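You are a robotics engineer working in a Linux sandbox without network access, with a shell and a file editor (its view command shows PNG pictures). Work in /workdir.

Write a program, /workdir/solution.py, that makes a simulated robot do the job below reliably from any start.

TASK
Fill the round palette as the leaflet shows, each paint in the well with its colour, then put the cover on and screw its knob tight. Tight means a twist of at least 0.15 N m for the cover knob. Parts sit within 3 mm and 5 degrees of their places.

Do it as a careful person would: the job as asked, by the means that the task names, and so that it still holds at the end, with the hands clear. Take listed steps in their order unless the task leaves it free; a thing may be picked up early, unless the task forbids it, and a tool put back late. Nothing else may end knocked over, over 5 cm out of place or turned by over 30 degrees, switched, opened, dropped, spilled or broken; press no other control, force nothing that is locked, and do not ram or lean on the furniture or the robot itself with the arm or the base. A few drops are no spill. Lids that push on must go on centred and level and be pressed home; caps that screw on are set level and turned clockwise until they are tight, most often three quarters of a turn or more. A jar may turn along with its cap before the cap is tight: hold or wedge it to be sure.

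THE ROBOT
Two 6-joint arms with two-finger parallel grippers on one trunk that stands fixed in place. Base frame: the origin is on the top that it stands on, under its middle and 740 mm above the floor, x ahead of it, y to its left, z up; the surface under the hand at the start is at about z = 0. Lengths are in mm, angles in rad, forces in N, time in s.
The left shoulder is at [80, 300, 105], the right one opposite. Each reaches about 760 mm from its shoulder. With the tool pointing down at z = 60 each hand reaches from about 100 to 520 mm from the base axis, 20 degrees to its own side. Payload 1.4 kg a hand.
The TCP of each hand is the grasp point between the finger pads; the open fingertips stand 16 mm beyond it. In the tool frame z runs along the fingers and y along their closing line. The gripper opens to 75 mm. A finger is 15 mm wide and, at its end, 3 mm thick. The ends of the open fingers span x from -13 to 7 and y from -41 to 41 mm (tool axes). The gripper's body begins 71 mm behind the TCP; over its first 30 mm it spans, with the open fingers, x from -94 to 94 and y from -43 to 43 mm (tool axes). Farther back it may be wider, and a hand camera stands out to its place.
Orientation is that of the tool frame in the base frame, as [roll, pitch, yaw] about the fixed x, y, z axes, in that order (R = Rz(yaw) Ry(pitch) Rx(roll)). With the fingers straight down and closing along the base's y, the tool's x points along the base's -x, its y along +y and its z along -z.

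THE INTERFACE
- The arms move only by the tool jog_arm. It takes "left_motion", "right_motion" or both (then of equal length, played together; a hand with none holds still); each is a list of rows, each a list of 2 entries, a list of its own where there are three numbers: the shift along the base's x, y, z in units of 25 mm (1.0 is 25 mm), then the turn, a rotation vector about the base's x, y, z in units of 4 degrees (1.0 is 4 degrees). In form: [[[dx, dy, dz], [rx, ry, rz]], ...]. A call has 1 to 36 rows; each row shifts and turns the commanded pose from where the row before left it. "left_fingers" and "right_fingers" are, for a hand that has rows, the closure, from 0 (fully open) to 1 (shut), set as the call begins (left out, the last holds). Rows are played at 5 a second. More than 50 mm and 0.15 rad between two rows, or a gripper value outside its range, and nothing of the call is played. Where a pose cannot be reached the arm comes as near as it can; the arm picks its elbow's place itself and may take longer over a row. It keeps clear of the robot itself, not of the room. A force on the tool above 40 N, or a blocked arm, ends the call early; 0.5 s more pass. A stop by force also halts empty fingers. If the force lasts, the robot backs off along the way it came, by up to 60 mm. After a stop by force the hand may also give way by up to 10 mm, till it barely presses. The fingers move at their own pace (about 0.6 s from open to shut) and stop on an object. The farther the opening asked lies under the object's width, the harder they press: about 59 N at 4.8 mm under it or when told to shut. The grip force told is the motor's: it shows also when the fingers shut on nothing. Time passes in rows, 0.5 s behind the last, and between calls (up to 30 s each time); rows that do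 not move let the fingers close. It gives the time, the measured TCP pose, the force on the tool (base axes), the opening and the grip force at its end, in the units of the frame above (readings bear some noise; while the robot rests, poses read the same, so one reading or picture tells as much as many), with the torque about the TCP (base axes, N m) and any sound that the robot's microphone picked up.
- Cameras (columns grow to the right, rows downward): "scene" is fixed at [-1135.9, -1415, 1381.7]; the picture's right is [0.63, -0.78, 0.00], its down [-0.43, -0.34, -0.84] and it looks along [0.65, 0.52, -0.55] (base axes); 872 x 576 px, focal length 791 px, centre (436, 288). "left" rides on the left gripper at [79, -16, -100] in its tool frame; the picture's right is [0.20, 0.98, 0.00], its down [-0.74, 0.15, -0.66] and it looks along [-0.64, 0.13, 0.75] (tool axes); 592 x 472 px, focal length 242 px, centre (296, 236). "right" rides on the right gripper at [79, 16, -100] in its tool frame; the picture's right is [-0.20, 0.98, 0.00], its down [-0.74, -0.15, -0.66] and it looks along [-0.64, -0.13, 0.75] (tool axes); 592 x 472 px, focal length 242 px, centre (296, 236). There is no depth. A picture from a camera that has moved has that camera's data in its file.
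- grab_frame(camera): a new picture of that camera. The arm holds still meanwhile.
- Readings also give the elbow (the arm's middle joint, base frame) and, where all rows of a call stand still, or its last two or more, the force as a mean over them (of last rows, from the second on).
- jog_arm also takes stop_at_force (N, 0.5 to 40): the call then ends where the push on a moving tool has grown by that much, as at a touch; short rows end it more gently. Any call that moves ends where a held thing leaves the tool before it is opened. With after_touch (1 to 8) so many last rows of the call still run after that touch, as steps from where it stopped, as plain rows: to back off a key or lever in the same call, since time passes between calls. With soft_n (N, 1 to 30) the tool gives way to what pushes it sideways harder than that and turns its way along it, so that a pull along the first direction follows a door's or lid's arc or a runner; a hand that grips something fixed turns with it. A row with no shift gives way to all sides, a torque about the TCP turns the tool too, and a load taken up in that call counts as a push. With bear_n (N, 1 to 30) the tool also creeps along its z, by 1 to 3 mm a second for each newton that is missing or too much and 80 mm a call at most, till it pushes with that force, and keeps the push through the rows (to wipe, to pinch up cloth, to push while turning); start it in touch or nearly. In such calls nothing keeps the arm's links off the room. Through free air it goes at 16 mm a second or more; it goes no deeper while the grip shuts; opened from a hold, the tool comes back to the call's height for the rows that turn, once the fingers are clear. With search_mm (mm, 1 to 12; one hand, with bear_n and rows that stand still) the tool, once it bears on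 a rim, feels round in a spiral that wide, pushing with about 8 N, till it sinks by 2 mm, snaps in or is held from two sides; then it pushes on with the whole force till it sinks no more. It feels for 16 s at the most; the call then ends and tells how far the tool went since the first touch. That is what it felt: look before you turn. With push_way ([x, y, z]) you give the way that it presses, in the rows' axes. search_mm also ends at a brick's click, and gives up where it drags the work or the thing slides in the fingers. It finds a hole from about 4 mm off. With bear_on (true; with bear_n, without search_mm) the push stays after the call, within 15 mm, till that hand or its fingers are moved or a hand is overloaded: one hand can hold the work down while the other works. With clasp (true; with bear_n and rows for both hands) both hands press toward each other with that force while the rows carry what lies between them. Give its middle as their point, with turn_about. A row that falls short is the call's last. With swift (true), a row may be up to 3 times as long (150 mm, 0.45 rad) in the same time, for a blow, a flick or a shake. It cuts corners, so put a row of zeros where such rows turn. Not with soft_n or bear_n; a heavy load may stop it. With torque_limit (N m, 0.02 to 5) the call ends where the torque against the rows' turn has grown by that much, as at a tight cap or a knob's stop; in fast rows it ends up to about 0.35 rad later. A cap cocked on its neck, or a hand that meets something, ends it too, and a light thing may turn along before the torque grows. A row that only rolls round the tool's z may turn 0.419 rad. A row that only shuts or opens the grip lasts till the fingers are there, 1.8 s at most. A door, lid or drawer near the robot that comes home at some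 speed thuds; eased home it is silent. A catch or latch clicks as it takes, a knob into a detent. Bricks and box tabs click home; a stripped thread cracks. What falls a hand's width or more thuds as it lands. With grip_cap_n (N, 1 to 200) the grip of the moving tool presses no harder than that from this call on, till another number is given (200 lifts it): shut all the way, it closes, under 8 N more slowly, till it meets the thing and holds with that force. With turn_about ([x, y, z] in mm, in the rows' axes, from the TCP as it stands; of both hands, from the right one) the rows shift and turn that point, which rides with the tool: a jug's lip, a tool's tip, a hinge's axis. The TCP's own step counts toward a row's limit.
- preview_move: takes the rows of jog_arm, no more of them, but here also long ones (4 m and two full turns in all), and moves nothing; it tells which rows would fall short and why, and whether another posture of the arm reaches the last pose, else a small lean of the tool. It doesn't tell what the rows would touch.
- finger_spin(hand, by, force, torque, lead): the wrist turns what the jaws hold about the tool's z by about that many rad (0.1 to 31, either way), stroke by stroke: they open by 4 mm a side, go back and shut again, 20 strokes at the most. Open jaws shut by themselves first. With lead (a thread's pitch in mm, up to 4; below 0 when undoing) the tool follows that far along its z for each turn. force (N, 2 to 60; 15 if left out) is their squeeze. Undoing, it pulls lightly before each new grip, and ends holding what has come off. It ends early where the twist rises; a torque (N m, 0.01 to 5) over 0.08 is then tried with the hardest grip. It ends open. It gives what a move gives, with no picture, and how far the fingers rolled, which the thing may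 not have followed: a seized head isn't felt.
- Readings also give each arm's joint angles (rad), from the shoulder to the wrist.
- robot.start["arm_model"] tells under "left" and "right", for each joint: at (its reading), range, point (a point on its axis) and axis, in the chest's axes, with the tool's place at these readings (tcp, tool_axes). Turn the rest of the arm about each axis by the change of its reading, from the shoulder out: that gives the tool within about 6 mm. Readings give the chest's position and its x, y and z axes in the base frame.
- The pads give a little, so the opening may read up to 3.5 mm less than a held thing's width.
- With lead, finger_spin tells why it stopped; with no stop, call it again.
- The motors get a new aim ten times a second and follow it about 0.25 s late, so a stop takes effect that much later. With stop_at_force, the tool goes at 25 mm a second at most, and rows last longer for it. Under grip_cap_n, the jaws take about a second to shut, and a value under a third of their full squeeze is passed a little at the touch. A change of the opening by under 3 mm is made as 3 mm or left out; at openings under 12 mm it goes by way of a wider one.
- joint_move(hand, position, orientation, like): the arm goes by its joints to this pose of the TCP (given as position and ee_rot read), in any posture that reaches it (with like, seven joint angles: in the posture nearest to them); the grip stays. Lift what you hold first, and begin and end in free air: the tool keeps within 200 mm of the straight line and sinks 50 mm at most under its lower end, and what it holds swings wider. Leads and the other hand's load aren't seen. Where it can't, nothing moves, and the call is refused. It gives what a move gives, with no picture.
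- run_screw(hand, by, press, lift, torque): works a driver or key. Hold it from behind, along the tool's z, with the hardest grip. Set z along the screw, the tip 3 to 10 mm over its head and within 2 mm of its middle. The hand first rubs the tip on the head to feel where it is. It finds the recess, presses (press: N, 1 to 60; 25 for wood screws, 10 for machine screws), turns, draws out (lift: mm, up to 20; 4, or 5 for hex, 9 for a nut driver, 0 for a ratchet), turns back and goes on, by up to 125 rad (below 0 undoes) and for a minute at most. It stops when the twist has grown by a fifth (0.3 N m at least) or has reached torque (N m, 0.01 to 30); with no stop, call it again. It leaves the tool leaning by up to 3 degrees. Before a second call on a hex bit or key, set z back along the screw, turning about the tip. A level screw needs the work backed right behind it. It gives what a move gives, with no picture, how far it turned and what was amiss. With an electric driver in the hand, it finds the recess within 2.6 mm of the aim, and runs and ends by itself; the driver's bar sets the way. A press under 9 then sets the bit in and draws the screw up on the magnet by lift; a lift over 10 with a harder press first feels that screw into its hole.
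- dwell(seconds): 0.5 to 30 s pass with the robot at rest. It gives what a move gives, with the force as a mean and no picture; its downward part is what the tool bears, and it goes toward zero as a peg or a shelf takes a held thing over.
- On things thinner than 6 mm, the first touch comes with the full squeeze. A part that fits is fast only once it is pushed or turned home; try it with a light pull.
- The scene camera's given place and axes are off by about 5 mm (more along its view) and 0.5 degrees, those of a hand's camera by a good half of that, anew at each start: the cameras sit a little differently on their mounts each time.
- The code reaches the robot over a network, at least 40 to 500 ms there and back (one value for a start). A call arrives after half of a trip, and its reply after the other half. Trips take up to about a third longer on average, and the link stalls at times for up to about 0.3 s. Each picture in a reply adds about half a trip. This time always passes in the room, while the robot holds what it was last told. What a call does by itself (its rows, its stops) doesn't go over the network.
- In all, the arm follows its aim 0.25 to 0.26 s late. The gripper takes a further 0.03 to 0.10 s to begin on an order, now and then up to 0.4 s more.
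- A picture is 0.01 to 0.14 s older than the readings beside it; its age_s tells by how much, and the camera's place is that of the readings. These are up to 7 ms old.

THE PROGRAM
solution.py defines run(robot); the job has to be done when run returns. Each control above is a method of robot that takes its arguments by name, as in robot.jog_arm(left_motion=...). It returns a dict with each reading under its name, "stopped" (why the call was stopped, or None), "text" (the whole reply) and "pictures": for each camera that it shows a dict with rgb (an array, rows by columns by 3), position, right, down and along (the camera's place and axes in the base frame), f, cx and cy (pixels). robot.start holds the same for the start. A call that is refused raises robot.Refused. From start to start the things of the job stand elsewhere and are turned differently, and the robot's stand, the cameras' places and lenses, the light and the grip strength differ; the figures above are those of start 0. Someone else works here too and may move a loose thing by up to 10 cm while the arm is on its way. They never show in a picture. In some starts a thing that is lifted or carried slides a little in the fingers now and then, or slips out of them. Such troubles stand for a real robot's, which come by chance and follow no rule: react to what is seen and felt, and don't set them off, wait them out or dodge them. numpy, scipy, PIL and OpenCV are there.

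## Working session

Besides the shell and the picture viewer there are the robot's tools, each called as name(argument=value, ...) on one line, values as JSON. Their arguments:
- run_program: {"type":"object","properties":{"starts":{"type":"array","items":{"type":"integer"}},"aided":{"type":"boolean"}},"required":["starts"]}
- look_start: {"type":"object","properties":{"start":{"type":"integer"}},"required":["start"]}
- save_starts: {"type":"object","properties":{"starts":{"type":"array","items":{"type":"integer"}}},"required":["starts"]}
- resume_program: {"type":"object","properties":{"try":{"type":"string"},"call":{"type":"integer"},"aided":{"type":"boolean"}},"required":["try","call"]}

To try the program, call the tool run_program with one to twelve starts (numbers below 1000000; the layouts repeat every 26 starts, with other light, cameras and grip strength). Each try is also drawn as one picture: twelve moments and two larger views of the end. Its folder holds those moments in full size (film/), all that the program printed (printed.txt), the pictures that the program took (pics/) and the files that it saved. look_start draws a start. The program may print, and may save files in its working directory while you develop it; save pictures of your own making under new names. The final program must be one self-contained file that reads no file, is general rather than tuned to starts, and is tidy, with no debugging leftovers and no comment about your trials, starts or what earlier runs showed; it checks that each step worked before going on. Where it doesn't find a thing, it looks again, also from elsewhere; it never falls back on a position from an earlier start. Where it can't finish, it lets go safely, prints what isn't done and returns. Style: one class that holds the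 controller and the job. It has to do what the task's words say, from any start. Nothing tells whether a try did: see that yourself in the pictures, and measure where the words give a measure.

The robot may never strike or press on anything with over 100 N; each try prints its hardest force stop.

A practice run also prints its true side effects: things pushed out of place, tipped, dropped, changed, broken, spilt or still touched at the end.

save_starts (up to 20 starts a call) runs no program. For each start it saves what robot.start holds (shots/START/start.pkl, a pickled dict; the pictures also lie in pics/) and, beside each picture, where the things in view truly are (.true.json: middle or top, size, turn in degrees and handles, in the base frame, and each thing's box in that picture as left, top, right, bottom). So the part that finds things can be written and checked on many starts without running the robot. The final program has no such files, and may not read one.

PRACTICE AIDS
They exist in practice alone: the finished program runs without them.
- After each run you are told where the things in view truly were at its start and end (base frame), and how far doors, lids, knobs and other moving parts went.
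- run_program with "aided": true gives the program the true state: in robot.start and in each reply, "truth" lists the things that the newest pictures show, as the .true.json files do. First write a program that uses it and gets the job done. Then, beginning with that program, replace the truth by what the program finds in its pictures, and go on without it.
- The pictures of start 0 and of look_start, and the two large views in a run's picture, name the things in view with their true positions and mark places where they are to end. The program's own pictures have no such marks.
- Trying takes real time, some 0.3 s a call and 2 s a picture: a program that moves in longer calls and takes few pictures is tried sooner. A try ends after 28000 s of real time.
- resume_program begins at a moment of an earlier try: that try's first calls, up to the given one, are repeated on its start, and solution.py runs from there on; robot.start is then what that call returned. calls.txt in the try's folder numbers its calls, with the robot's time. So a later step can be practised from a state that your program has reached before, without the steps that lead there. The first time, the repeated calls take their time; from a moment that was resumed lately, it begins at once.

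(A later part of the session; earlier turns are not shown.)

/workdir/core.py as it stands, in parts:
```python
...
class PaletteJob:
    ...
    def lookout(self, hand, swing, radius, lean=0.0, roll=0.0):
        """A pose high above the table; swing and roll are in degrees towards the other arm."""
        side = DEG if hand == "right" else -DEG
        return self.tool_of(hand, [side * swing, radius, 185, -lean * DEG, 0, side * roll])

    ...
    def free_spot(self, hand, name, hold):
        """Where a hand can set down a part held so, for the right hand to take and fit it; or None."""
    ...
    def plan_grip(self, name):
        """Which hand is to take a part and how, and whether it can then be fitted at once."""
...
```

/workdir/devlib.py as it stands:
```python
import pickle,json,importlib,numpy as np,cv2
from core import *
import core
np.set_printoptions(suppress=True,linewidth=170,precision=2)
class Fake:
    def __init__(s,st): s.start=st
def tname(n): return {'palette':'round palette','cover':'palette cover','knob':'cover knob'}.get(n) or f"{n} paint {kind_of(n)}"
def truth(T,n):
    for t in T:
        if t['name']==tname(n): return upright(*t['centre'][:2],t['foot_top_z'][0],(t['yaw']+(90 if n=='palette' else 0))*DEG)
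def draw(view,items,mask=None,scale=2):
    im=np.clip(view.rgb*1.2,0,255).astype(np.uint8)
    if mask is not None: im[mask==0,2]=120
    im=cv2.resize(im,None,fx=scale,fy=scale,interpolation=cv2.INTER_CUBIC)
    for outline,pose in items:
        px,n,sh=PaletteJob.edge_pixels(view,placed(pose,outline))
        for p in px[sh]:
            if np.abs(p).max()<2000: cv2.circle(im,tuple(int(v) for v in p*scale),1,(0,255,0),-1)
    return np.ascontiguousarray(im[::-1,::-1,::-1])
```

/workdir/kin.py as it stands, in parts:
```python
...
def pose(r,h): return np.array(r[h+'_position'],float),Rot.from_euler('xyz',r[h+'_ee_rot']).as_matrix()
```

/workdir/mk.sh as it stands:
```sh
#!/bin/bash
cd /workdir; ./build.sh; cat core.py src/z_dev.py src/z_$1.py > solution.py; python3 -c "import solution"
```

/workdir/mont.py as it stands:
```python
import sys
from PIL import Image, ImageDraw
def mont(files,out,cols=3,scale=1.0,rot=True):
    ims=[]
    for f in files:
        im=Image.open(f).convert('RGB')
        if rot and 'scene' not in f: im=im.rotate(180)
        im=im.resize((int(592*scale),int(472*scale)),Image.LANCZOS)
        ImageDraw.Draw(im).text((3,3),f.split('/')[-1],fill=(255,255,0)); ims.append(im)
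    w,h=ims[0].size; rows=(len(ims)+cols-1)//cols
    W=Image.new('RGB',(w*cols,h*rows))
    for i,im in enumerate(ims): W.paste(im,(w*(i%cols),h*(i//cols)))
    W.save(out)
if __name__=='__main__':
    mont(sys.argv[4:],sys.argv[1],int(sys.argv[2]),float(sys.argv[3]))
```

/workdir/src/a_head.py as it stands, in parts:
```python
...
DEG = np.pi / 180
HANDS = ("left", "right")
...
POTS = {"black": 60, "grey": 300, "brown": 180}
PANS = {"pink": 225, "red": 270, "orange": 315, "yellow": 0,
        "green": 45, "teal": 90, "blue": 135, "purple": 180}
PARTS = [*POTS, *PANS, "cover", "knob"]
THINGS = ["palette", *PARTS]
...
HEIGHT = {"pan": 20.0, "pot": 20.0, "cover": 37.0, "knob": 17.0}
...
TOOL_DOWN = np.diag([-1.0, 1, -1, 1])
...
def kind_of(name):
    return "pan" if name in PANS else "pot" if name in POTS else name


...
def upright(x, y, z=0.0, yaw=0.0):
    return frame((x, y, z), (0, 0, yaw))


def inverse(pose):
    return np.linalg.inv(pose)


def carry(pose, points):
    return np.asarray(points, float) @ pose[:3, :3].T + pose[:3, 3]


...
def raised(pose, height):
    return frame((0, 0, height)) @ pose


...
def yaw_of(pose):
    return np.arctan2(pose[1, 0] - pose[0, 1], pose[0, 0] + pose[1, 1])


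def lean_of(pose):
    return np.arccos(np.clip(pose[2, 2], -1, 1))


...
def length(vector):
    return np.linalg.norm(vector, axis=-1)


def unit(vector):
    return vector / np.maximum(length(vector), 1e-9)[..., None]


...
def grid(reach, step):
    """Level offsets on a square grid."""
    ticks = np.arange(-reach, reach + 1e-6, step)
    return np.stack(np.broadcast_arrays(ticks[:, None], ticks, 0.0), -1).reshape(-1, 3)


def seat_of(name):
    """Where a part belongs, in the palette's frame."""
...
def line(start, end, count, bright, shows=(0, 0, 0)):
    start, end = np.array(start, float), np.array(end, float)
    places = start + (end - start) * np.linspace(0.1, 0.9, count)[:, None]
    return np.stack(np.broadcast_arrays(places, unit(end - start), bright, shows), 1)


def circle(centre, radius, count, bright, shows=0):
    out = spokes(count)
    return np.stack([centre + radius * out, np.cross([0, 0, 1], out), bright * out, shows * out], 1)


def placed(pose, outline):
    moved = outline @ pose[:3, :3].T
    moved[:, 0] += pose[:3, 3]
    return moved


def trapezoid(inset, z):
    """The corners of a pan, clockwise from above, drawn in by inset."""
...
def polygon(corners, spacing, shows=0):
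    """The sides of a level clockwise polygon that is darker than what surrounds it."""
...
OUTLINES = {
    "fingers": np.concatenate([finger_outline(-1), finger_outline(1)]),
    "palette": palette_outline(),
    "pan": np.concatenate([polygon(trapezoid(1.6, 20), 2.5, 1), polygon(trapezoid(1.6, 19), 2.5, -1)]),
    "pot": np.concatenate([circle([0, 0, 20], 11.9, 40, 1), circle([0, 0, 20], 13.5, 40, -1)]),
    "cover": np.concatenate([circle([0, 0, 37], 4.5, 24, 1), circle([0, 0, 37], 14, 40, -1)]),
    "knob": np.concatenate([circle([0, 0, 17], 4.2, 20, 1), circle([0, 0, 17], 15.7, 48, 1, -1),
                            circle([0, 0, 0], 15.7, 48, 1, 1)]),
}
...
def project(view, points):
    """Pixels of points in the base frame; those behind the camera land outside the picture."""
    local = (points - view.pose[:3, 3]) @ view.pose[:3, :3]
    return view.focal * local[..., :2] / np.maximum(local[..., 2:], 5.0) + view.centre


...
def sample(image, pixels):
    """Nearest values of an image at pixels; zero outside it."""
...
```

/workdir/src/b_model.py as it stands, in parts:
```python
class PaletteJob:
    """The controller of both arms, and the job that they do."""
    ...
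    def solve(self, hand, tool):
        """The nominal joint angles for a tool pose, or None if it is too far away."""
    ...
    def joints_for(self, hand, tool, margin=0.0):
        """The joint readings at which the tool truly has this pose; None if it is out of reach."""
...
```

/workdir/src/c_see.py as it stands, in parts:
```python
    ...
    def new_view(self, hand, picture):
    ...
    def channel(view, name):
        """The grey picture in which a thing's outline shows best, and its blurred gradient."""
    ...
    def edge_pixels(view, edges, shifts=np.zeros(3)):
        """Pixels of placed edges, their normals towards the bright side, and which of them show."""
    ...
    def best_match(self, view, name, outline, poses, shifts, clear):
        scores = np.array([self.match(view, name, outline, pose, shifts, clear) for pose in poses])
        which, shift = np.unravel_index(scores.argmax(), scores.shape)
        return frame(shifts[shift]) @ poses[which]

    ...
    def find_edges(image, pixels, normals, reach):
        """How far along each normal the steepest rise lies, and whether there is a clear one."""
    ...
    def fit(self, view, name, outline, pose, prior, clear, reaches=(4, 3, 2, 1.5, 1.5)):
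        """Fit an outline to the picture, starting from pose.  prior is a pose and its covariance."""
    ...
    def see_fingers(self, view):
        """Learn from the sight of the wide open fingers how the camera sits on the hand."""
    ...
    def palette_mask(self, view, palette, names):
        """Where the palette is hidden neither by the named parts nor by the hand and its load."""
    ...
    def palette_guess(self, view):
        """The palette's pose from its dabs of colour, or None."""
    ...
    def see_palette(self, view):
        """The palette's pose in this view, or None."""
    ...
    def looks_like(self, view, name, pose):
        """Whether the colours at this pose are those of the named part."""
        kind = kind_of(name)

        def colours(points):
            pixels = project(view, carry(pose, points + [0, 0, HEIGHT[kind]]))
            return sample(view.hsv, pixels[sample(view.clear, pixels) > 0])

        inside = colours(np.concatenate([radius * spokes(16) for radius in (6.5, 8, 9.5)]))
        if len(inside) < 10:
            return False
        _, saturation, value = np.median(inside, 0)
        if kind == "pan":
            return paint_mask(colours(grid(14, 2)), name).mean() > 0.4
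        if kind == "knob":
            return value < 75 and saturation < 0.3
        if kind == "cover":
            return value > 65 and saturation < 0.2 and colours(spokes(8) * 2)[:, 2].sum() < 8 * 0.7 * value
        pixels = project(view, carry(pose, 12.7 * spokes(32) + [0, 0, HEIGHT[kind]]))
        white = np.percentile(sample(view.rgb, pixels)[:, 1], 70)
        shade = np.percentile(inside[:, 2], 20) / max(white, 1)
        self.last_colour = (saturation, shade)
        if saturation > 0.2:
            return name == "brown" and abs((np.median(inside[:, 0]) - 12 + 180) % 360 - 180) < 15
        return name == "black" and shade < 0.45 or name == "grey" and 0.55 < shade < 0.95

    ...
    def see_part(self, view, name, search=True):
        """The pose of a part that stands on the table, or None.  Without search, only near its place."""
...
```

View /workdir/tmp/a.png

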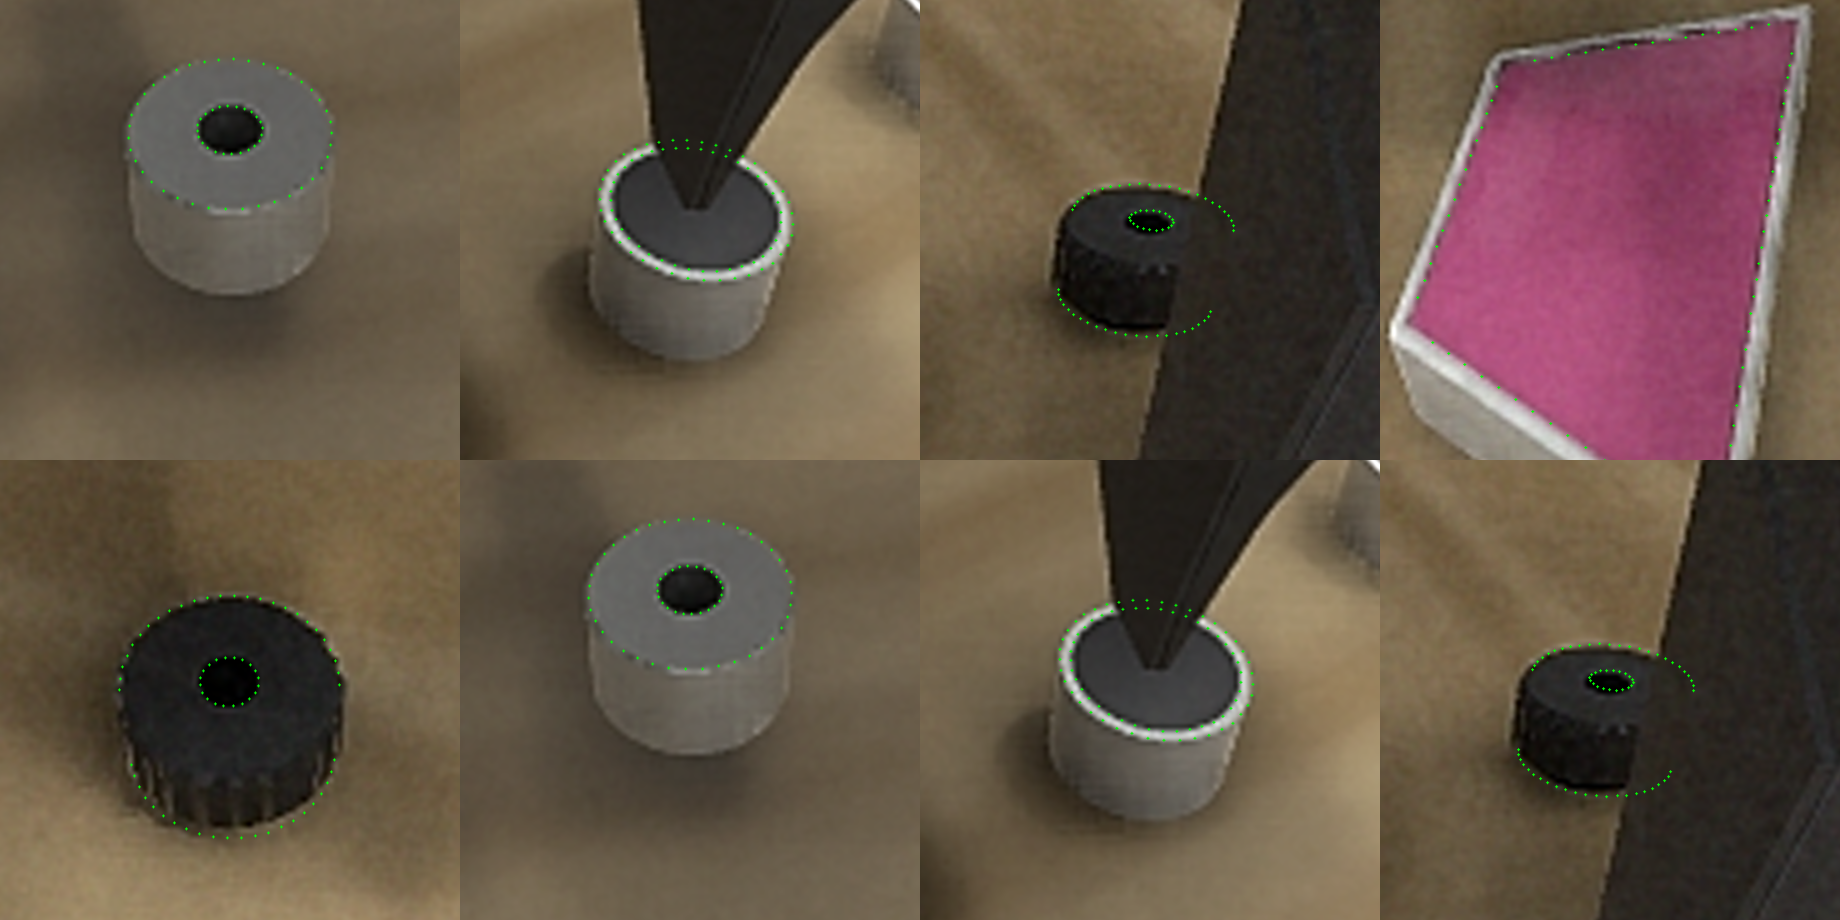

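```bash
cd /workdir && python3 - <<'EOF'
s=open('src/a_head.py').read()
s=s.replace("circle([0, 0, 0], 15.7, 48, 1, 1)","circle([0, 0, 3], 15.7, 48, 1, 1)")
s=s.replace("circle([0, 0, 20], 11.9, 40, 1), circle([0, 0, 20], 13.5, 40, -1)","circle([0, 0, 20], 11.7, 40, 1), circle([0, 0, 20], 13.4, 40, -1)")
s=s.replace("polygon(trapezoid(1.6, 19), 2.5, -1)","polygon(trapezoid(1.6, 19.5), 2.5, -1)")
open('src/a_head.py','w').write(s)
s=open('src/c_see.py').read()
s=s.replace('shade < 0.45 or name == "grey" and 0.55 < shade < 0.95','shade < 0.4 or name == "grey" and 0.4 < shade < 0.9')
open('src/c_see.py','w').write(s)
EOF
./mk.sh exp1; cat > dev13.py <<'EOF'
from devlib import *
import time
d=pickle.load(open('shots/0/start.pkl','rb'))
class F(Fake):
    def preview_move(s,**k): return {}
J=PaletteJob(F(d)); T=json.load(open('shots/0/pics/000_scene.true.json'))['things']
for n in THINGS: J.known[n]=truth(T,n)
for n in PARTS:
    t=time.time(); h,hold,ready=J.plan_grip(n); sp=None if ready else J.free_spot(h,n,hold)
    print(n,h,ready,'%.1f'%(time.time()-t),round(yaw_of(hold@TOOL_DOWN)/DEG),round(lean_of(hold@TOOL_DOWN)/DEG),None if sp is None else (sp[:2,3],round(yaw_of(sp)/DEG)))
    J.seated[n]=seat_of(n)
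for lo in [("right", 25, 300, 0),("right",45, 230, 10),("right",-110, 190, 0),("right",60, 330, 0),("left",10, 300, 15),("left",35, 330, 15)]:
    T=J.lookout(*lo); print(T[:3,3],J.joints_for(lo[0],T))
EOF
python3 dev13.py
```

```text
black right True 0.0 15 0 None
grey right True 0.0 60 0 None
brown right True 0.0 45 0 None
pink left False 0.1 -90 0 (array([320., 100.]), 45)
red right True 0.0 90 0 None
orange left False 0.1 -90 0 (array([320., 100.]), 60)
yellow right True 0.0 90 0 None
green right True 0.0 -90 0 None
teal left False 0.1 -90 0 (array([180.,  40.]), 60)
blue left False 0.1 -90 0 (array([180.,   0.]), 60)
purple right False 0.1 90 0 (array([240., -20.]), -105)
cover right True 0.0 60 0 None
knob left False 0.2 75 0 (array([260., -40.]), -135)
[ 292.01 -191.71  123.6 ] [ 0.44  0.1   0.14 -0.25 -0.    0.  ]
[ 212.41 -147.49  118.49] [ 0.79 -0.21  0.44 -0.42 -0.    0.  ]
[  10.07 -437.1   123.6 ] [-1.92 -0.32  0.52 -0.21  0.   -0.  ]
[203.   -52.22 123.6 ] [ 1.05  0.22  0.   -0.23  0.   -0.  ]
[355.97 247.91 117.88] [-0.17  0.03  0.23 -0.53 -0.   -0.  ]
[330.76 110.51 117.88] [-0.61  0.14  0.1  -0.52 -0.   -0.  ]
```

run_program(starts=[0], aided=true)

```text
start 0: the program crashed; ended at 166 s after 134 calls; force stops 0; side effects: none; picture: runs/007_start0/film.png
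truly, at the start (base frame, mm): round palette middle [337.0, -202.0, 35.0], turned -99.0 degrees; blue paint pan middle [170.0, -81.0, 10.0], turned -1.0 degrees; red paint pan middle [376.0, -13.0, 10.0], turned -1.0 degrees; green paint pan middle [473.0, -15.0, 10.0], turned 12.0 degrees; yellow paint pan middle [216.0, 21.0, 10.0], turned 1.0 degrees; purple paint pan middle [289.0, -14.0, 10.0], turned -13.0 degrees; orange paint pan middle [470.0, 85.0, 10.0], turned -5.0 degrees; teal paint pan middle [245.0, 189.0, 10.0], turned -12.0 degrees; pink paint pan middle [353.0, 81.0, 10.0], turned -27.0 degrees; grey paint pot middle [210.0, -369.0, 10.0], turned -91.0 degrees; black paint pot middle [210.0, -429.0, 10.0], turned -61.0 degrees; brown paint pot middle [223.0, -505.0, 10.0], turned -103.0 degrees; palette cover middle [408.0, -466.0, 18.0], turned -92.0 degrees; cover knob middle [462.0, 195.0, 9.0], turned -96.0 degrees; palette leaflet middle [644.0, -154.0, 133.0], turned -92.0 degrees; saucer middle [57.0, -535.0, 14.0], turned -90.0 degrees
truly, at the end (base frame, mm): round palette middle [337.0, -202.0, 35.0], turned -99.0 degrees; blue paint pan middle [170.0, -81.0, 10.0], turned -1.0 degrees; red paint pan middle [376.0, -13.0, 10.0], turned -1.0 degrees; green paint pan middle [473.0, -15.0, 10.0], turned 12.0 degrees; yellow paint pan middle [190.0, 43.0, 10.0], turned 30.0 degrees; purple paint pan middle [289.0, -14.0, 10.0], turned -13.0 degrees; orange paint pan middle [470.0, 85.0, 10.0], turned -5.0 degrees; teal paint pan middle [245.0, 189.0, 10.0], turned -12.0 degrees; pink paint pan middle [353.0, 81.0, 10.0], turned -27.0 degrees; grey paint pot middle [210.0, -369.0, 10.0], turned -91.0 degrees; black paint pot middle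 [356.0, -180.0, 22.0], turned 34.0 degrees; brown paint pot middle [223.0, -505.0, 10.0], turned -103.0 degrees; palette cover middle [408.0, -466.0, 18.0], turned -92.0 degrees; saucer middle [57.0, -535.0, 14.0], turned -90.0 degrees; unfinished study middle [82.0, -680.0, 33.0], turned -90.0 degrees; panel rest middle [82.0, -680.0, 14.0], turned -90.0 degrees
 1.59]
[70 t=94] plan yellow left False [ 0.   0.  25.5] yaw -90.0 lean 0.0 at [180.  40.   0.] yaw 30.0 lean 0.0 0.3s
[73 t=98] settle rot [-0.19 -0.01 -0.02] pos [-0.68 -0.44 -0.2 ]
[75 t=102] settle rot [ 0.19 -0.05 -0.23] pos [-0.41  0.27 -1.06]
[77 t=105] settle rot [0.08 0.05 0.04] pos [-0.43  0.2  -0.21]
[81 t=108] load yellow True rot [ 0.43 -0.05 -0.09] pos [ 0.67  0.7  -0.83] q 1.00 w 37.8
[83 t=109] load yellow True rot [-0.    0.1  -0.04] pos [ 0.17 -0.04 -0.25] q 1.00 w 37.8
[84 t=112] settle rot [-0.05  0.07  0.18] pos [ 0.39 -0.23  0.94]
[88 t=114] plan yellow left False [ 0.   0.  25.5] yaw -90.0 lean 0.0 at [180.  40.   0.] yaw 30.0 lean 0.0 0.3s
[91 t=119] settle rot [0.09 0.02 0.02] pos [ 0.2  -0.14 -0.51]
[93 t=122] settle rot [ 0.01 -0.16 -0.05] pos [1.13 0.48 0.44]
[97 t=125] load yellow True rot [ 0.37  0.18 -0.1 ] pos [ 0.74  0.5  -0.84] q 1.00 w 37.8
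[99 t=126] load yellow True rot [0.1  0.04 0.08] pos [ 0.13 -0.05 -0.1 ] q 1.00 w 37.8
[100 t=129] settle rot [-0.02  0.06 -0.03] pos [-0.44  0.37  0.68]
[104 t=131] plan yellow left False [ 0.   0.  25.5] yaw -90.0 lean 0.0 at [180.  40.   0.] yaw 30.0 lean 0.0 0.3s
[107 t=136] settle rot [-0.01 -0.12  0.14] pos [ 0.52 -0.99 -0.33]
[109 t=140] settle rot [0.14 0.07 0.08] pos [-0.2   0.21  0.02]
[113 t=142] load yellow True rot [ 0.59  0.22 -0.26] pos [ 0.79  0.48 -0.76] q 1.00 w 37.8
[115 t=143] load yellow True rot [ 0.21  0.11 -0.11] pos [ 0.14 -0.06 -0.15] q 0.98 w 37.8
[116 t=146] settle rot [-0.2   0.03 -0.15] pos [ 0.9  -0.22  1.06]
[120 t=148] plan yellow left False [ 0.   0.  25.5] yaw -90.0 lean 0.0 at [180.  40.   0.] yaw 30.0 lean 0.0 0.3s
[123 t=153] settle rot [ 0.08 -0.13  0.06] pos [-0.01 -0.42 -0.36]
[125 t=157] settle rot [0.12 0.05 0.18] pos [ 0.15  1.06 -1.01]
[129 t=159] load yellow True rot [ 0.45 -0.03 -0.55] pos [ 0.48  0.57 -0.44] q 1.00 w 37.8
[131 t=160] load yellow True rot [0.01 0.09 0.05] pos [ 0.01 -0.    0.1 ] q 1.00 w 37.8
[132 t=163] settle rot [ 0.11 -0.11  0.  ] pos [0.18 0.14 0.33]
Traceback (most recent call last):
  File "solution.py", line 1122, in run
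    J.fetch(name); a = J.arms['right']
    ~~~~~~~^^^^^^
  File "solution.py", line 1068, in fetch
    raise Failure("it could not be taken")
<run_path>.Failure: it could not be taken
```

```bash
cd /workdir && head -62 runs/007_start0/printed.txt; ls runs/007_start0/pics | grep png | head -40 | tr '\n' ' '
```

```text
[16 t=21] palette [ 331.36 -207.11    0.  ] yaw -9.4 lean 0.0 true [ 337. -202.    0.] yaw -9.0 lean 0.0
[16 t=21] black [ 201.75 -431.68    0.  ] yaw 0.4 lean 0.0 true [ 210. -429.    0.] yaw -61.0 lean 0.0
[16 t=21] grey [ 201.32 -372.95    0.  ] yaw 0.3 lean 0.0 true [ 210. -369.    0.] yaw -91.0 lean 0.0
[16 t=21] brown [ 213.94 -507.51    0.  ] yaw 0.1 lean 0.0 true [ 223. -505.    0.] yaw -103.0 lean 0.0
[16 t=21] pink [346.39  79.09   0.  ] yaw -27.1 lean 0.0 true [353.  81.   0.] yaw -27.0 lean 0.0
[16 t=21] red [373.19 -20.95   0.  ] yaw -0.8 lean 0.0 true [376. -13.   0.] yaw -1.0 lean 0.0
[16 t=21] orange [466.49  81.89   0.  ] yaw -5.2 lean 0.0 true [470.  85.   0.] yaw -5.0 lean 0.0
[16 t=21] yellow [207.75  17.24   0.  ] yaw 1.5 lean 0.0 true [216.  21.   0.] yaw 1.0 lean 0.0
[16 t=21] green [469.85 -22.38   0.  ] yaw 11.9 lean 0.0 true [473. -15.   0.] yaw 12.0 lean 0.0
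[16 t=21] teal [237.98 190.64   0.  ] yaw -11.8 lean 0.0 true [245. 189.   0.] yaw -12.0 lean 0.0
[16 t=21] blue [159.98 -86.01   0.  ] yaw -0.8 lean 0.0 true [170. -81.   0.] yaw -1.0 lean 0.0
[16 t=21] purple [282.65 -16.89   0.  ] yaw -12.9 lean 0.0 true [289. -14.   0.] yaw -13.0 lean 0.0
[16 t=21] cover [ 394.55 -466.03    0.  ] yaw -7.7 lean 0.0 true [ 408. -466.    0.] yaw -92.0 lean 0.0
[16 t=21] knob [455.59 197.8    0.  ] yaw -6.8 lean 0.0 true [462. 195.   0.] yaw -96.0 lean 0.0
[17 t=21] plan black right True [ 0.   0.  25.5] yaw -45.0 lean 0.0 at [ 201.75 -431.68    0.  ] yaw 0.4 lean 0.0 0.1s
[21 t=28] settle rot [ 0.16  0.2  -0.01] pos [ 0.03  0.38 -0.14]
[23 t=32] settle rot [0.25 0.12 0.02] pos [-1.26  0.86 -0.93]
[27 t=35] load black True rot [ 0.45 -4.18  0.  ] pos [-0.72  0.26 -1.8 ] q 0.72 w 25.4
[29 t=39] pal [ 328.47 -204.74    0.2 ] yaw -8.4 lean 0.2 0.9731958762886598
[29 t=39] load black False rot [0. 0. 0.] pos [0. 0. 0.] q 0.97 w 25.4
[29 t=39] rel rot [-0.95 -0.75 -1.55] pos [-2.36 -3.12 72.04]
[30 t=43] settle rot [ 0.06  0.1  -0.09] pos [-0.12 -1.48 -0.5 ]
[31 t=43] pal [ 328.49 -205.66    0.43] yaw -8.7 lean 0.2 0.9672897196261683
[31 t=43] load black True rot [-0.14  4.19  0.03] pos [ 1.17 -0.27  1.6 ] q 0.96 w 25.4
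[31 t=43] rel rot [3.06 2.84 0.24] pos [-1.18  0.86 23.57]
[32 t=47] settle rot [-0.03  0.14 -0.  ] pos [-0.71 -0.51 -0.6 ]
[33 t=47] pal [ 328.41 -204.85    0.25] yaw -8.6 lean 0.2 0.9522673031026253
[33 t=47] load black True rot [0.07 0.28 0.  ] pos [ 0.07 -0.04  0.18] q 0.74 w 25.4
[33 t=47] rel rot [ 0.27  0.27 -0.11] pos [-1.23  0.71 14.37]
[34 t=51] settle rot [ 0.08 -0.11  0.06] pos [0.11 0.76 0.09]
[35 t=51] pal [ 328.14 -204.58    0.31] yaw -8.5 lean 0.1 0.9569377990430622
[35 t=51] load black True rot [-0.03 -0.13 -0.  ] pos [ 0.05 -0.03 -0.02] q 0.87 w 25.4
[35 t=51] rel rot [-0.25 -0.26 -0.05] pos [ 0.47 -0.63 14.96]
[36 t=55] settle rot [0.11 0.15 0.15] pos [-0.53 -0.2   0.13]
[37 t=55] load black True rot [-0.03 -0.02 -0.  ] pos [-0.09  0.02  0.18] q 0.82 w 25.4
[37 t=55] rel rot [ 0.12 -0.22  0.24] pos [ 0.99  0.59 14.98]
[39 t=60] load black True rot [0.19 0.36 0.  ] pos [-0.   -0.05  0.17] q 0.80 w 25.4
[39 t=60] IN? rot [ 0.03  0.4  -0.3 ] pos [-1.22  0.64  2.39] [-0.7, -0.8, 0.8]
[43 t=63] plan yellow right True [ 0.   0.  25.5] yaw 90.0 lean 0.0 at [207.75  17.24   0.  ] yaw 1.5 lean 0.0 0.1s
[54 t=75] plan yellow left False [ 0.   0.  25.5] yaw -90.0 lean 0.0 at [207.5   18.81   0.  ] yaw 1.6 lean 0.0 0.3s
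[57 t=81] settle rot [ 0.2   0.14 -0.02] pos [-0.89  0.42 -1.12]
[59 t=84] settle rot [0.26 0.12 0.06] pos [-0.29  0.92 -0.36]
[63 t=87] load yellow True rot [-0.06 -0.25 -0.11] pos [ 1.07  0.87 -1.96] q 1.00 w 37.8
[65 t=89] load yellow True rot [0.12 0.38 0.04] pos [ 0.33 -0.1  -0.15] q 1.00 w 37.8
[66 t=92] settle rot [ 0.08 -0.23 -0.16] pos [ 0.59 -0.17  1.59]
[70 t=94] plan yellow left False [ 0.   0.  25.5] yaw -90.0 lean 0.0 at [180.  40.   0.] yaw 30.0 lean 0.0 0.3s
[73 t=98] settle rot [-0.19 -0.01 -0.02] pos [-0.68 -0.44 -0.2 ]
[75 t=102] settle rot [ 0.19 -0.05 -0.23] pos [-0.41  0.27 -1.06]
[77 t=105] settle rot [0.08 0.05 0.04] pos [-0.43  0.2  -0.21]
[81 t=108] load yellow True rot [ 0.43 -0.05 -0.09] pos [ 0.67  0.7  -0.83] q 1.00 w 37.8
[83 t=109] load yellow True rot [-0.    0.1  -0.04] pos [ 0.17 -0.04 -0.25] q 1.00 w 37.8
[84 t=112] settle rot [-0.05  0.07  0.18] pos [ 0.39 -0.23  0.94]
[88 t=114] plan yellow left False [ 0.   0.  25.5] yaw -90.0 lean 0.0 at [180.  40.   0.] yaw 30.0 lean 0.0 0.3s
[91 t=119] settle rot [0.09 0.02 0.02] pos [ 0.2  -0.14 -0.51]
[93 t=122] settle rot [ 0.01 -0.16 -0.05] pos [1.13 0.48 0.44]
[97 t=125] load yellow True rot [ 0.37  0.18 -0.1 ] pos [ 0.74  0.5  -0.84] q 1.00 w 37.8
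[99 t=126] load yellow True rot [0.1  0.04 0.08] pos [ 0.13 -0.05 -0.1 ] q 1.00 w 37.8
[100 t=129] settle rot [-0.02  0.06 -0.03] pos [-0.44  0.37  0.68]
[104 t=131] plan yellow left False [ 0.   0.  25.5] yaw -90.0 lean 0.0 at [180.  40.   0.] yaw 30.0 lean 0.0 0.3s
[107 t=136] settle rot [-0.01 -0.12  0.14] pos [ 0.52 -0.99 -0.33]
[109 t=140] settle rot [0.14 0.07 0.08] pos [-0.2   0.21  0.02]
[113 t=142] load yellow True rot [ 0.59  0.22 -0.26] pos [ 0.79  0.48 -0.76] q 1.00 w 37.8
000_left.png 000_right.png 000_scene.png 004_right.png 006_right.png 009_right.png 011_right.png 015_left.png 017_left.png 019_left.png 024_right.png 026_right.png 029_right.png 032_right.png 035_right.png 037_right.png 040_right.png 042_right.png 045_right.png 047_right.png 051_right.png 054_right.png 058_left.png 060_left.png 063_left.png 067_left.png 070_left.png 072_left.png 076_left.png 078_left.png 086_left.png 089_left.png 091_left.png 094_left.png 097_left.png 099_left.png 107_left.png 110_left.png 112_left.png 116_left.png 
```

```bash
cd /workdir && python3 mont.py tmp/a.png 4 0.8 runs/007_start0/pics/0{26,29,32,35,37,42,45,47,51,54}_right.png runs/007_start0/pics/0{63,67}_left.png; sed -n 43,56p runs/007_start0/calls.txt | tr '\n' ';'
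```

```text
43 63.4 s preview_move;44 65.8 s jog_arm;45 65.8 s grab_frame;46 70.0 s jog_arm;47 71.5 s jog_arm;48 71.6 s grab_frame;49 73.4 s jog_arm;50 73.4 s grab_frame;51 75.1 s jog_arm;52 75.2 s grab_frame;53 75.7 s preview_move;54 75.8 s preview_move;55 77.6 s jog_arm;56 77.7 s grab_frame;
```

View /workdir/tmp/a.png

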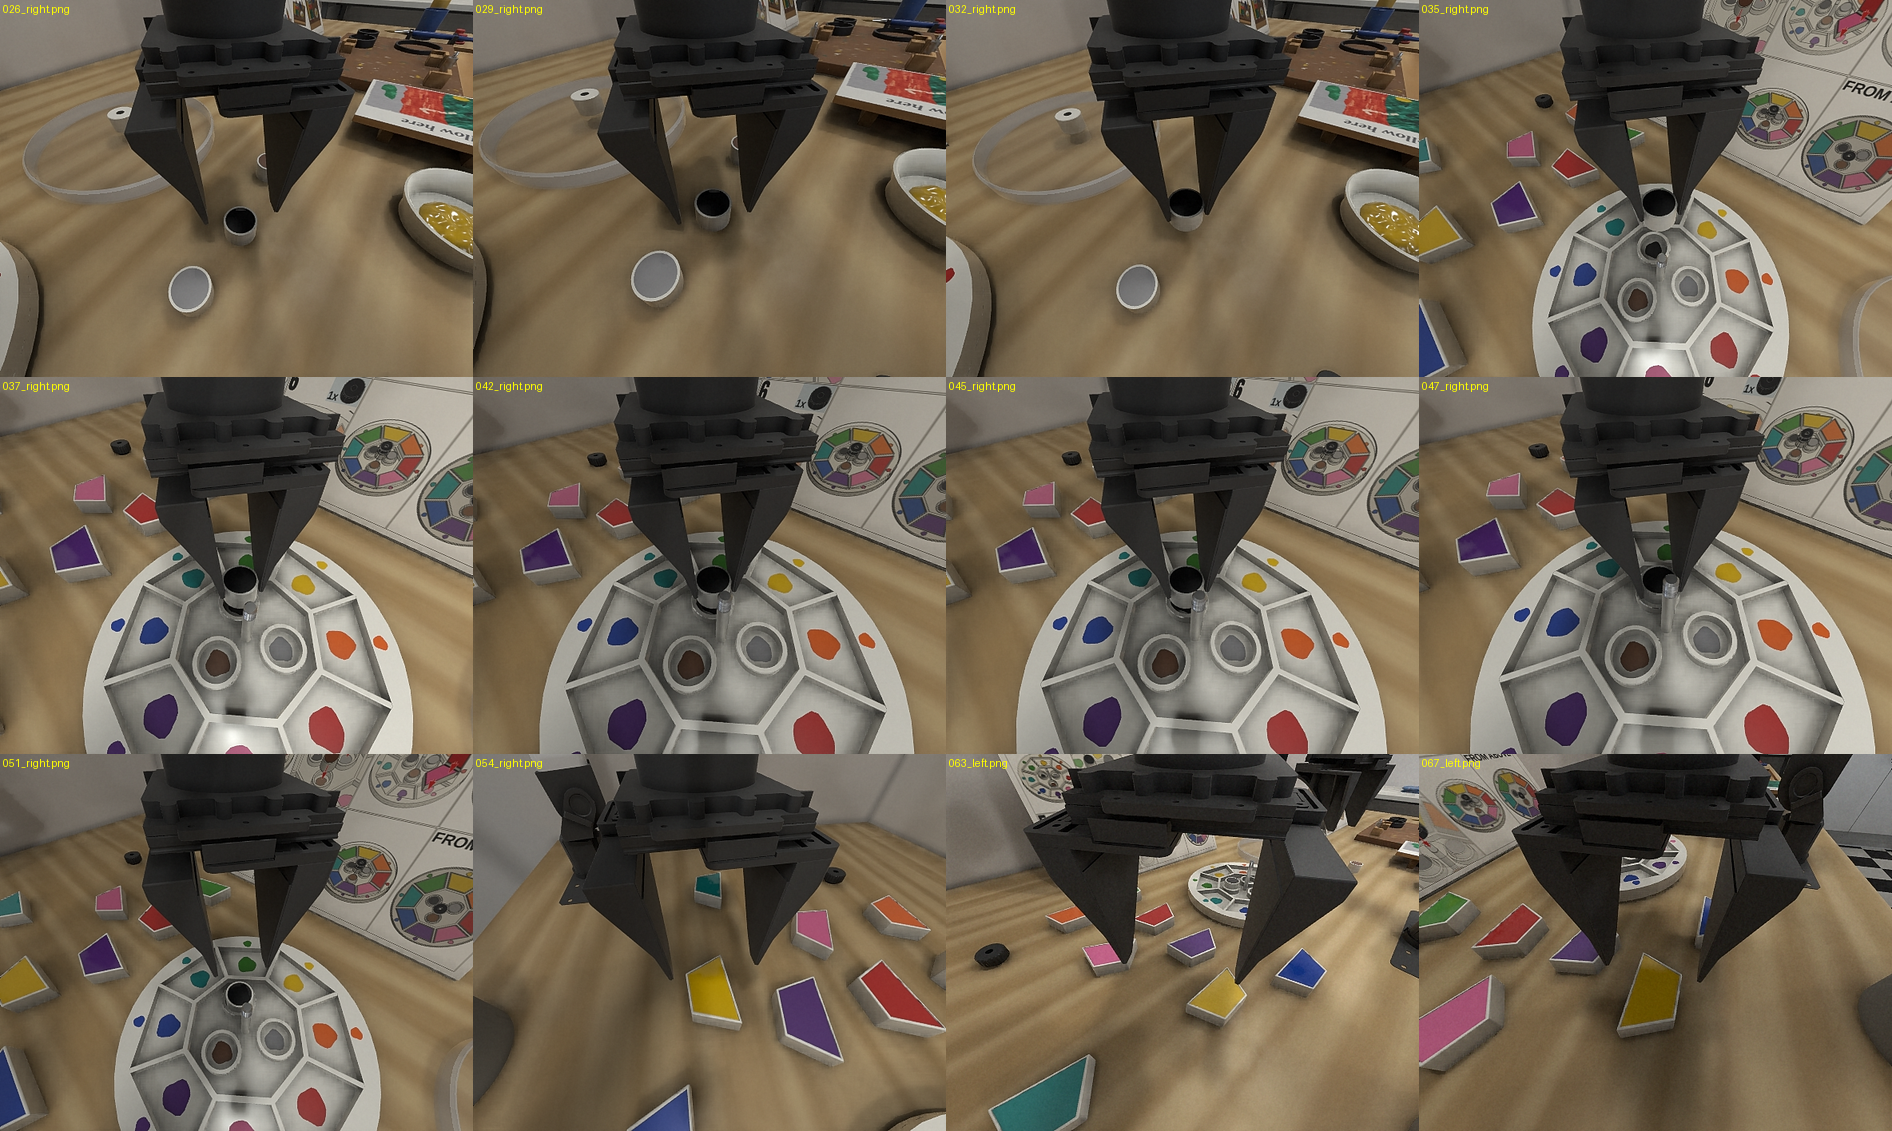

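```bash
cd /workdir && cat >> devlib.py <<'EOF'
import glob,os
from PIL import Image
def load_run(d):
    st,log,views=pickle.load(open(d+'/log.pkl','rb'))
    files=[f for f in sorted(glob.glob(d+'/pics/*.png'),key=lambda f:int(os.path.basename(f).split('_')[0])) if 'scene' not in f and not os.path.basename(f).startswith('000_')]
    for v,f in zip(views,files): v['file']=f
    J=PaletteJob(Fake(st))
    for h in HANDS: J.see_fingers(J.new_view(h,st['pictures'][h]))
    return J,log,views[:len(files)]
def get_view(J,v,restore=True):
    h=v['hand']; J.readings=v['readings']; J.arms[h].held=v['held']; J.arms[h].grip=v['grip']; J.seated=dict(v['seated'])
    if restore: J.state=v['state'].copy(); J.covariance=v['cov'].astype(float); J.known=dict(v['known'])
    pic=dict(J.robot.start['pictures'][h]); pic['rgb']=np.array(Image.open(v['file']).convert('RGB'))
    return J.new_view(h,pic)
def crop(view,items,at,scale=4,size=460,mask=None):
    im=draw(view,items,mask,scale); c=(np.array([592,472])-project(view,at))*scale
    return cv2.getRectSubPix(im,(size,size),tuple(c))
def sheet(ims,cols,out='tmp/a.png'):
    ims=list(ims)+[ims[0]*0]*(-len(ims)%cols)
    cv2.imwrite(out,np.vstack([np.hstack(ims[i:i+cols]) for i in range(0,len(ims),cols)]))
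def show(p): return 'None' if p is None else f"{p[:3,3]} yaw {yaw_of(p)/DEG:.1f} lean {lean_of(p)/DEG:.1f}"
EOF
cat > dev14.py <<'EOF'
from devlib import *
from scipy.optimize import least_squares
import copy
V=[]
def take(J,v):
    P=J.see_palette(v)
    if P is None or J.last_fit.count<200: return
    # refit without a prior
    f=J.fit(v,'palette',OUTLINES['palette'],P,(P,np.diag([.1]*3+[20]*3)**2),J.palette_mask(v,P,J.seated),(2,1.5,1.5)); P=f.pose
    for n in [*PANS,*POTS,'cover','knob']:
        if n in J.seated or n==J.arms[v.hand].held: continue
        p=J.see_part(v,n)
        if p is not None and J.last_fit.shown>.95 and length(p[:3,3]-v.pose[:3,3])<330:
            g=J.last_fit.pose; w=copy.copy(v); w.pose=inverse(P0[0])@v.pose if False else v.pose
            V.append((n,v,v.pose.copy(),g))
L=pickle.load(open('runs/004_start0/log.pkl','rb'))
d=pickle.load(open('shots/0/start.pkl','rb')); J=PaletteJob(Fake(d))
for h in HANDS: J.see_fingers(J.new_view(h,d['pictures'][h]))
views=[]
for h,g,r in L:
    if h!='right': continue
    J.readings=r; views.append(J.new_view(h,g['pictures'][h]))
J2,log,vs=load_run('runs/007_start0')
views+=[get_view(J2,v) for v in vs[:18] if v['hand']=='right' and not v['held'] or v['n'] in (29,37)]
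T=json.load(open('shots/0/pics/000_scene.true.json'))['things']
obs={}
P0=truth(T,'palette')
for v in views:
    J.seated={}; P=J.palette_guess(v)
    if P is None: continue
    f=J.fit(v,'palette',OUTLINES['palette'],J.best_match(v,'palette',OUTLINES['palette'],[P],grid(4.5,1.5),v.clear),(P,np.diag([.1]*3+[20]*3)**2),v.clear,(4,3,2,1.5,1.5))
    if f is None or f.count<250 or f.quality<.8: continue
    v.pose=P0@inverse(f.pose)@v.pose
    for n in [*PANS,*POTS,'cover']:
        p=truth(T,n); o=OUTLINES[kind_of(n)]
        g=J.best_match(v,n,o,[raised(p,-4)],grid(8,1),v.clear)
        f=J.fit(v,n,o,g,(g,np.diag([.003,.003,.1,10,10,10])**2),v.clear)
        if f and f.quality>.85 and f.shown>.95 and length(p[:3,3]-v.pose[:3,3])<360:
            obs.setdefault(n,[]).append((v.pose[:3,3].copy(),carry(f.pose,[0,0,HEIGHT[kind_of(n)]])))
for n,O in obs.items():
    C=np.array([o[0] for o in O]); X=np.array([o[1] for o in O]); U=unit(X-C)
    A=sum(np.eye(3)-np.outer(u,u) for u in U); b=sum((np.eye(3)-np.outer(u,u))@c for u,c in zip(U,C)); p=np.linalg.solve(A,b)
    print(n,len(O),'tri',p-carry(truth(T,n),[0,0,HEIGHT[kind_of(n)]]),'cond %.2f'%np.linalg.eigvalsh(A)[0],'rms %.2f'%np.sqrt(np.mean([length(np.cross(p-c,u))**2 for c,u in zip(C,U)])),'size-based z',(X[:,2]-HEIGHT[kind_of(n)]).round(1))
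EOF
python3 dev14.py
```

```text
cover 1 tri [-66.1  146.3  155.88] cond 0.00 rms 0.00 size-based z [7.1]
purple 4 tri [ 1.06  0.26 -5.17] cond 0.08 rms 0.17 size-based z [-10.4 -11.7  -9.4 -11.3]
blue 1 tri [ -35.51 -122.95  190.43] cond -0.00 rms 0.00 size-based z [-9.4]
black 1 tri [ -7.93 131.74 161.34] cond 0.00 rms 0.00 size-based z [-2.]
```

```bash
cd /workdir && python3 - <<'EOF'
s=open('dev14.py').read()
s=s.replace("g=J.best_match(v,n,o,[raised(p,-4)],grid(8,1),v.clear)","g=J.best_match(v,n,o,[raised(p,z) for z in (-3,-5,-7)],grid(8,1),v.clear)")
s=s.replace("    if f is None or f.count<250","    print(f.count,'%.2f'%f.quality,show(inverse(f.pose)@v.pose),v.pose[2,3])\n    if f is None or f.count<250")
open('dev14.py','w').write(s)
EOF
python3 dev14.py
```

```text
394 0.97 [ -2.34 -76.42 239.68] yaw 88.9 lean 140.4 240.50496344440722
403 0.98 [  0.37  43.16 246.58] yaw 86.3 lean 141.2 248.56691664448988
396 0.97 [ -0.17  42.92 211.42] yaw 86.5 lean 141.1 213.17048351336837
377 0.95 [ 38.38  51.62 224.22] yaw 77.7 lean 149.4 225.08534763169865
392 0.95 [ -0.6  -38.54 198.26] yaw 141.1 lean 132.8 200.63111617110502
522 0.93 [ 81.31 -60.03 196.93] yaw -166.8 lean 131.9 199.12448323668264
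553 0.94 [  0.66 115.52 194.03] yaw 40.1 lean 130.2 198.24671184391113
620 0.95 [ 64.59 136.33 191.88] yaw 1.0 lean 129.0 196.93731647616738
528 0.95 [-73.54  31.27 176.73] yaw 86.4 lean 131.3 180.18471052615882
195 0.98 [ 19.23  46.49 149.76] yaw 87.5 lean 131.3 151.77177297140224
181 1.00 [ 22.77  48.04 181.35] yaw 87.4 lean 131.6 183.96070116468695
304 0.94 [ -78.05 -135.43  197.05] yaw 74.3 lean 131.3 199.87054025156272
304 0.90 [-110.92 -122.11  150.28] yaw 73.9 lean 132.0 153.27893982885655
390 0.92 [ -50.63 -143.68  208.04] yaw 90.7 lean 131.3 210.34709763998768
391 0.93 [ -49.93 -144.58  207.87] yaw 91.0 lean 131.4 210.27976291415465
599 0.99 [-117.23  -25.57  230.02] yaw 113.7 lean 139.9 230.7502111329535
573 0.98 [-199.45  -31.47  207.18] yaw 135.7 lean 129.8 209.97577334667943
582 0.96 [-122.88  -94.31  208.36] yaw 92.0 lean 129.8 208.7236370641384
140 0.98 [-135.64 -172.95  208.15] yaw 57.7 lean 129.1 208.32136677803092
516 0.93 [-37.46 -30.87 211.93] yaw 135.6 lean 142.1 212.64243719391544
452 0.90 [-42.48 -35.38 152.88] yaw 139.7 lean 139.4 153.3270658491777
527 0.93 [-41.69 -35.78 204.44] yaw 139.1 lean 140.2 205.2727572336033
cover 1 tri [-149.84  332.42  360.41] cond 0.00 rms 0.00 size-based z [7.]
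purple 4 tri [ 1.07  0.39 -5.26] cond 0.08 rms 0.21 size-based z [-10.4 -11.5  -9.5 -11.4]
blue 1 tri [-21.21 -73.41 112.39] cond -0.00 rms 0.00 size-based z [-9.3]
black 1 tri [ -6.64 108.61 132.06] cond 0.00 rms 0.00 size-based z [-2.]
```

```bash
cd /workdir && python3 - <<'EOF'
s=open('dev14.py').read()
s=s.replace("    print(f.count,'%.2f'%f.quality,show(inverse(f.pose)@v.pose),v.pose[2,3])\n","")
s=s.replace("        if f and f.quality>.85","        if f and f.shown>.95: ims.append(crop(v,[(o,g)],carry(p,[0,0,15]),3,300)); print(n,'%.2f'%f.quality,f.pose[:3,3]-p[:3,3],g[:3,3]-p[:3,3],length(p[:3,3]-v.pose[:3,3]).round())\n        if f and f.quality>.85")
s=s.replace("obs={}","obs={}; ims=[]")
s+="sheet(ims[:24],6)\n"
open('dev14.py','w').write(s)
EOF
python3 dev14.py | head -50
```

```text
cover 1.00 [-5.15 10.86  7.04] [-1.  2. -3.] 317.0
red 0.00 [ 7.  2. -5.] [ 7.  2. -5.] 289.0
green 0.00 [ 8. -1. -3.] [ 8. -1. -3.] 313.0
red 0.00 [ 8.  1. -5.] [ 8.  1. -5.] 259.0
green 0.00 [ 5. -7. -5.] [ 5. -7. -5.] 287.0
red 0.00 [ 8.  4. -5.] [ 8.  4. -5.] 267.0
green 0.00 [ 7. -8. -5.] [ 7. -8. -5.] 280.0
purple 0.03 [ 5.92  8.74 -5.94] [ 6.  8. -7.] 303.0
pink 0.00 [ 7. -8. -7.] [ 7. -8. -7.] 410.0
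red 0.00 [ 7. -4. -3.] [ 7. -4. -3.] 329.0
blue 0.00 [ 3. -6. -7.] [ 3. -6. -7.] 364.0
black 0.07 [5.76 3.87 0.53] [ 6.  2. -7.] 419.0
grey 0.00 [ 7.  4. -7.] [ 7.  4. -7.] 371.0
brown 0.16 [-7.88  1.34  2.71] [-7.  7. -5.] 479.0
cover 0.19 [-7.22 -7.2  -2.74] [-7. -7. -3.] 434.0
cover 0.06 [ 1.02  6.65 -3.49] [ 0.  6. -3.] 380.0
brown 0.00 [ 1.  5. -7.] [ 1.  5. -7.] 268.0
black 0.00 [-5.  6. -3.] [-5.  6. -3.] 195.0
grey 0.00 [-4. -3. -5.] [-4. -3. -5.] 163.0
brown 0.00 [ 5.  8. -5.] [ 5.  8. -5.] 250.0
cover 0.09 [ 7.49 -0.42 -3.  ] [ 8.  0. -3.] 284.0
cover 0.00 [ 8.  6. -3.] [ 8.  6. -3.] 283.0
purple 1.00 [  3.     5.48 -10.44] [ 2.  2. -7.] 310.0
red 1.00 [ 15.98  12.53 -18.05] [ 3.  1. -7.] 370.0
orange 1.00 [ 21.63  18.04 -17.63] [ 5.  3. -7.] 487.0
green 1.00 [ 18.41   9.55 -15.33] [ 5.  2. -7.] 438.0
blue 1.00 [ 1.09  3.82 -9.3 ] [ 1.  2. -7.] 242.0
green 0.99 [ 14.58  13.15 -15.27] [ 3.  2. -7.] 431.0
black 1.00 [-0.73  2.72 -1.99] [-1.  2. -3.] 259.0
purple 1.00 [  0.86   6.83 -11.54] [ 1.  2. -7.] 300.0
purple 1.00 [ 1.12  6.93 -9.45] [ 1.  3. -7.] 265.0
purple 1.00 [  0.92   7.22 -11.38] [ 1.  2. -7.] 298.0
cover 1 tri [-149.84  332.42  360.41] cond 0.00 rms 0.00 size-based z [7.]
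purple 4 tri [ 1.07  0.39 -5.26] cond 0.08 rms 0.21 size-based z [-10.4 -11.5  -9.5 -11.4]
blue 1 tri [-21.21 -73.41 112.39] cond -0.00 rms 0.00 size-based z [-9.3]
black 1 tri [ -6.64 108.61 132.06] cond 0.00 rms 0.00 size-based z [-2.]
```

```bash
cd /workdir && cat > dev14.py <<'EOF'
from devlib import *
from scipy.optimize import least_squares
L=pickle.load(open('runs/004_start0/log.pkl','rb'))
d=pickle.load(open('shots/0/start.pkl','rb')); J=PaletteJob(Fake(d))
for h in HANDS: J.see_fingers(J.new_view(h,d['pictures'][h]))
T=json.load(open('shots/0/pics/000_scene.true.json'))['things']
views=[]
for h,g,r in L[1:]:
    if h!='right': continue
    J.readings=r; views.append((0,J.new_view(h,g['pictures'][h])))
PP=[truth(L[1][1]['truth'],'palette'),truth(T,'palette')]
J2,log,vs=load_run('runs/007_start0')
views+=[(1,get_view(J2,v)) for v in vs[:18] if v['hand']=='right']
obs={}
for k,v in views:
    J.seated={}; P=J.palette_guess(v)
    if P is None: continue
    f=J.fit(v,'palette',OUTLINES['palette'],J.best_match(v,'palette',OUTLINES['palette'],[P],grid(4.5,1.5),v.clear),(P,np.diag([.1]*3+[20]*3)**2),v.clear,(4,3,2,1.5,1.5))
    if f is None or f.count<250 or f.quality<.8: continue
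    v.pose=PP[k]@inverse(f.pose)@v.pose
    for n in [*PANS,*POTS,'cover']:
        p=truth(T,n); o=OUTLINES[kind_of(n)]
        g=J.best_match(v,n,o,[raised(p,z) for z in (-3,-5,-7)],grid(8,1),v.clear)
        f=J.fit(v,n,o,g,(g,np.diag([.003,.003,.1,10,10,10])**2),v.clear)
        if f and f.quality>.85 and f.shown>.9 and length(p[:3,3]-v.pose[:3,3])<380:
            e=placed(f.pose,o); px,nr,sh=J.edge_pixels(v,e); off,ok=J.find_edges(J.channel(v,n)[0],px,nr,1.5)
            obs.setdefault((k,n),[]).append((v,px+nr*off[:,None],nr,ok&sh&(sample(v.clear,px)>0)))
print({k:len(o) for k,o in obs.items()})
def poly(inset,z,shows):
    c0=trapezoid(1.6,20); c=trapezoid(inset,z)
    return np.concatenate([line(a,b,round(length(b0-a0)/2.5),(0,0,0)) for a,b,a0,b0 in zip(c,np.roll(c,-1,0),c0,np.roll(c0,-1,0))])[:,0]
for kind,shape,s0 in (('pan',lambda s:np.concatenate([poly(s[0],20,1),poly(s[0],20-s[1],-1)]),[1.6,.5]),
   ('pot',lambda s:np.concatenate([circle([0,0,20],s[0],40,1),circle([0,0,20],s[1],40,-1)])[:,0],[11.7,13.4]),
   ('cover',lambda s:np.concatenate([circle([0,0,37],s[0],24,1),circle([0,0,37],s[1],40,-1)])[:,0],[4.5,14])):
    K=[k for k in obs if kind_of(k[1])==kind and len(obs[k])>1]
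    def F(x):
        r=[]; o=shape(x[1:3])
        for i,k in enumerate(K):
            p=truth(T,k[1]); a=x[3+3*i:6+3*i]
            p=upright(p[0,3]+a[0],p[1,3]+a[1],x[0],yaw_of(p)+a[2]*(kind=='pan'))
            for v,m,nr,ok in obs[k]: r.append(((project(v,carry(p,o))-m)*nr).sum(1)[ok])
        return np.r_[np.concatenate(r),x[3:]*1e-3]
    s=least_squares(F,np.r_[-5,s0,np.zeros(3*len(K))],loss='soft_l1',f_scale=.4)
    print(kind,s.x[:3],np.std(s.fun).round(2),s.x[3:].reshape(-1,3)[:,:2].ravel())
EOF
python3 dev14.py
```

```text
{(0, 'red'): 5, (0, 'cover'): 2, (0, 'yellow'): 1, (0, 'purple'): 1, (0, 'black'): 4, (0, 'grey'): 3, (0, 'brown'): 3, (1, 'purple'): 8, (1, 'red'): 1, (1, 'blue'): 1, (1, 'black'): 1, (1, 'pink'): 1}
pan [-4.51  1.96  1.54] 0.2 [ 0.85 -0.93  1.02  0.11]
pot [-4.65 11.94 13.55] 0.27 [ 0.12  0.24 -0.14 -0.29 -0.03 -0.54]
cover [-4.17  4.33 14.78] 0.26 [-0.97  0.32]
```

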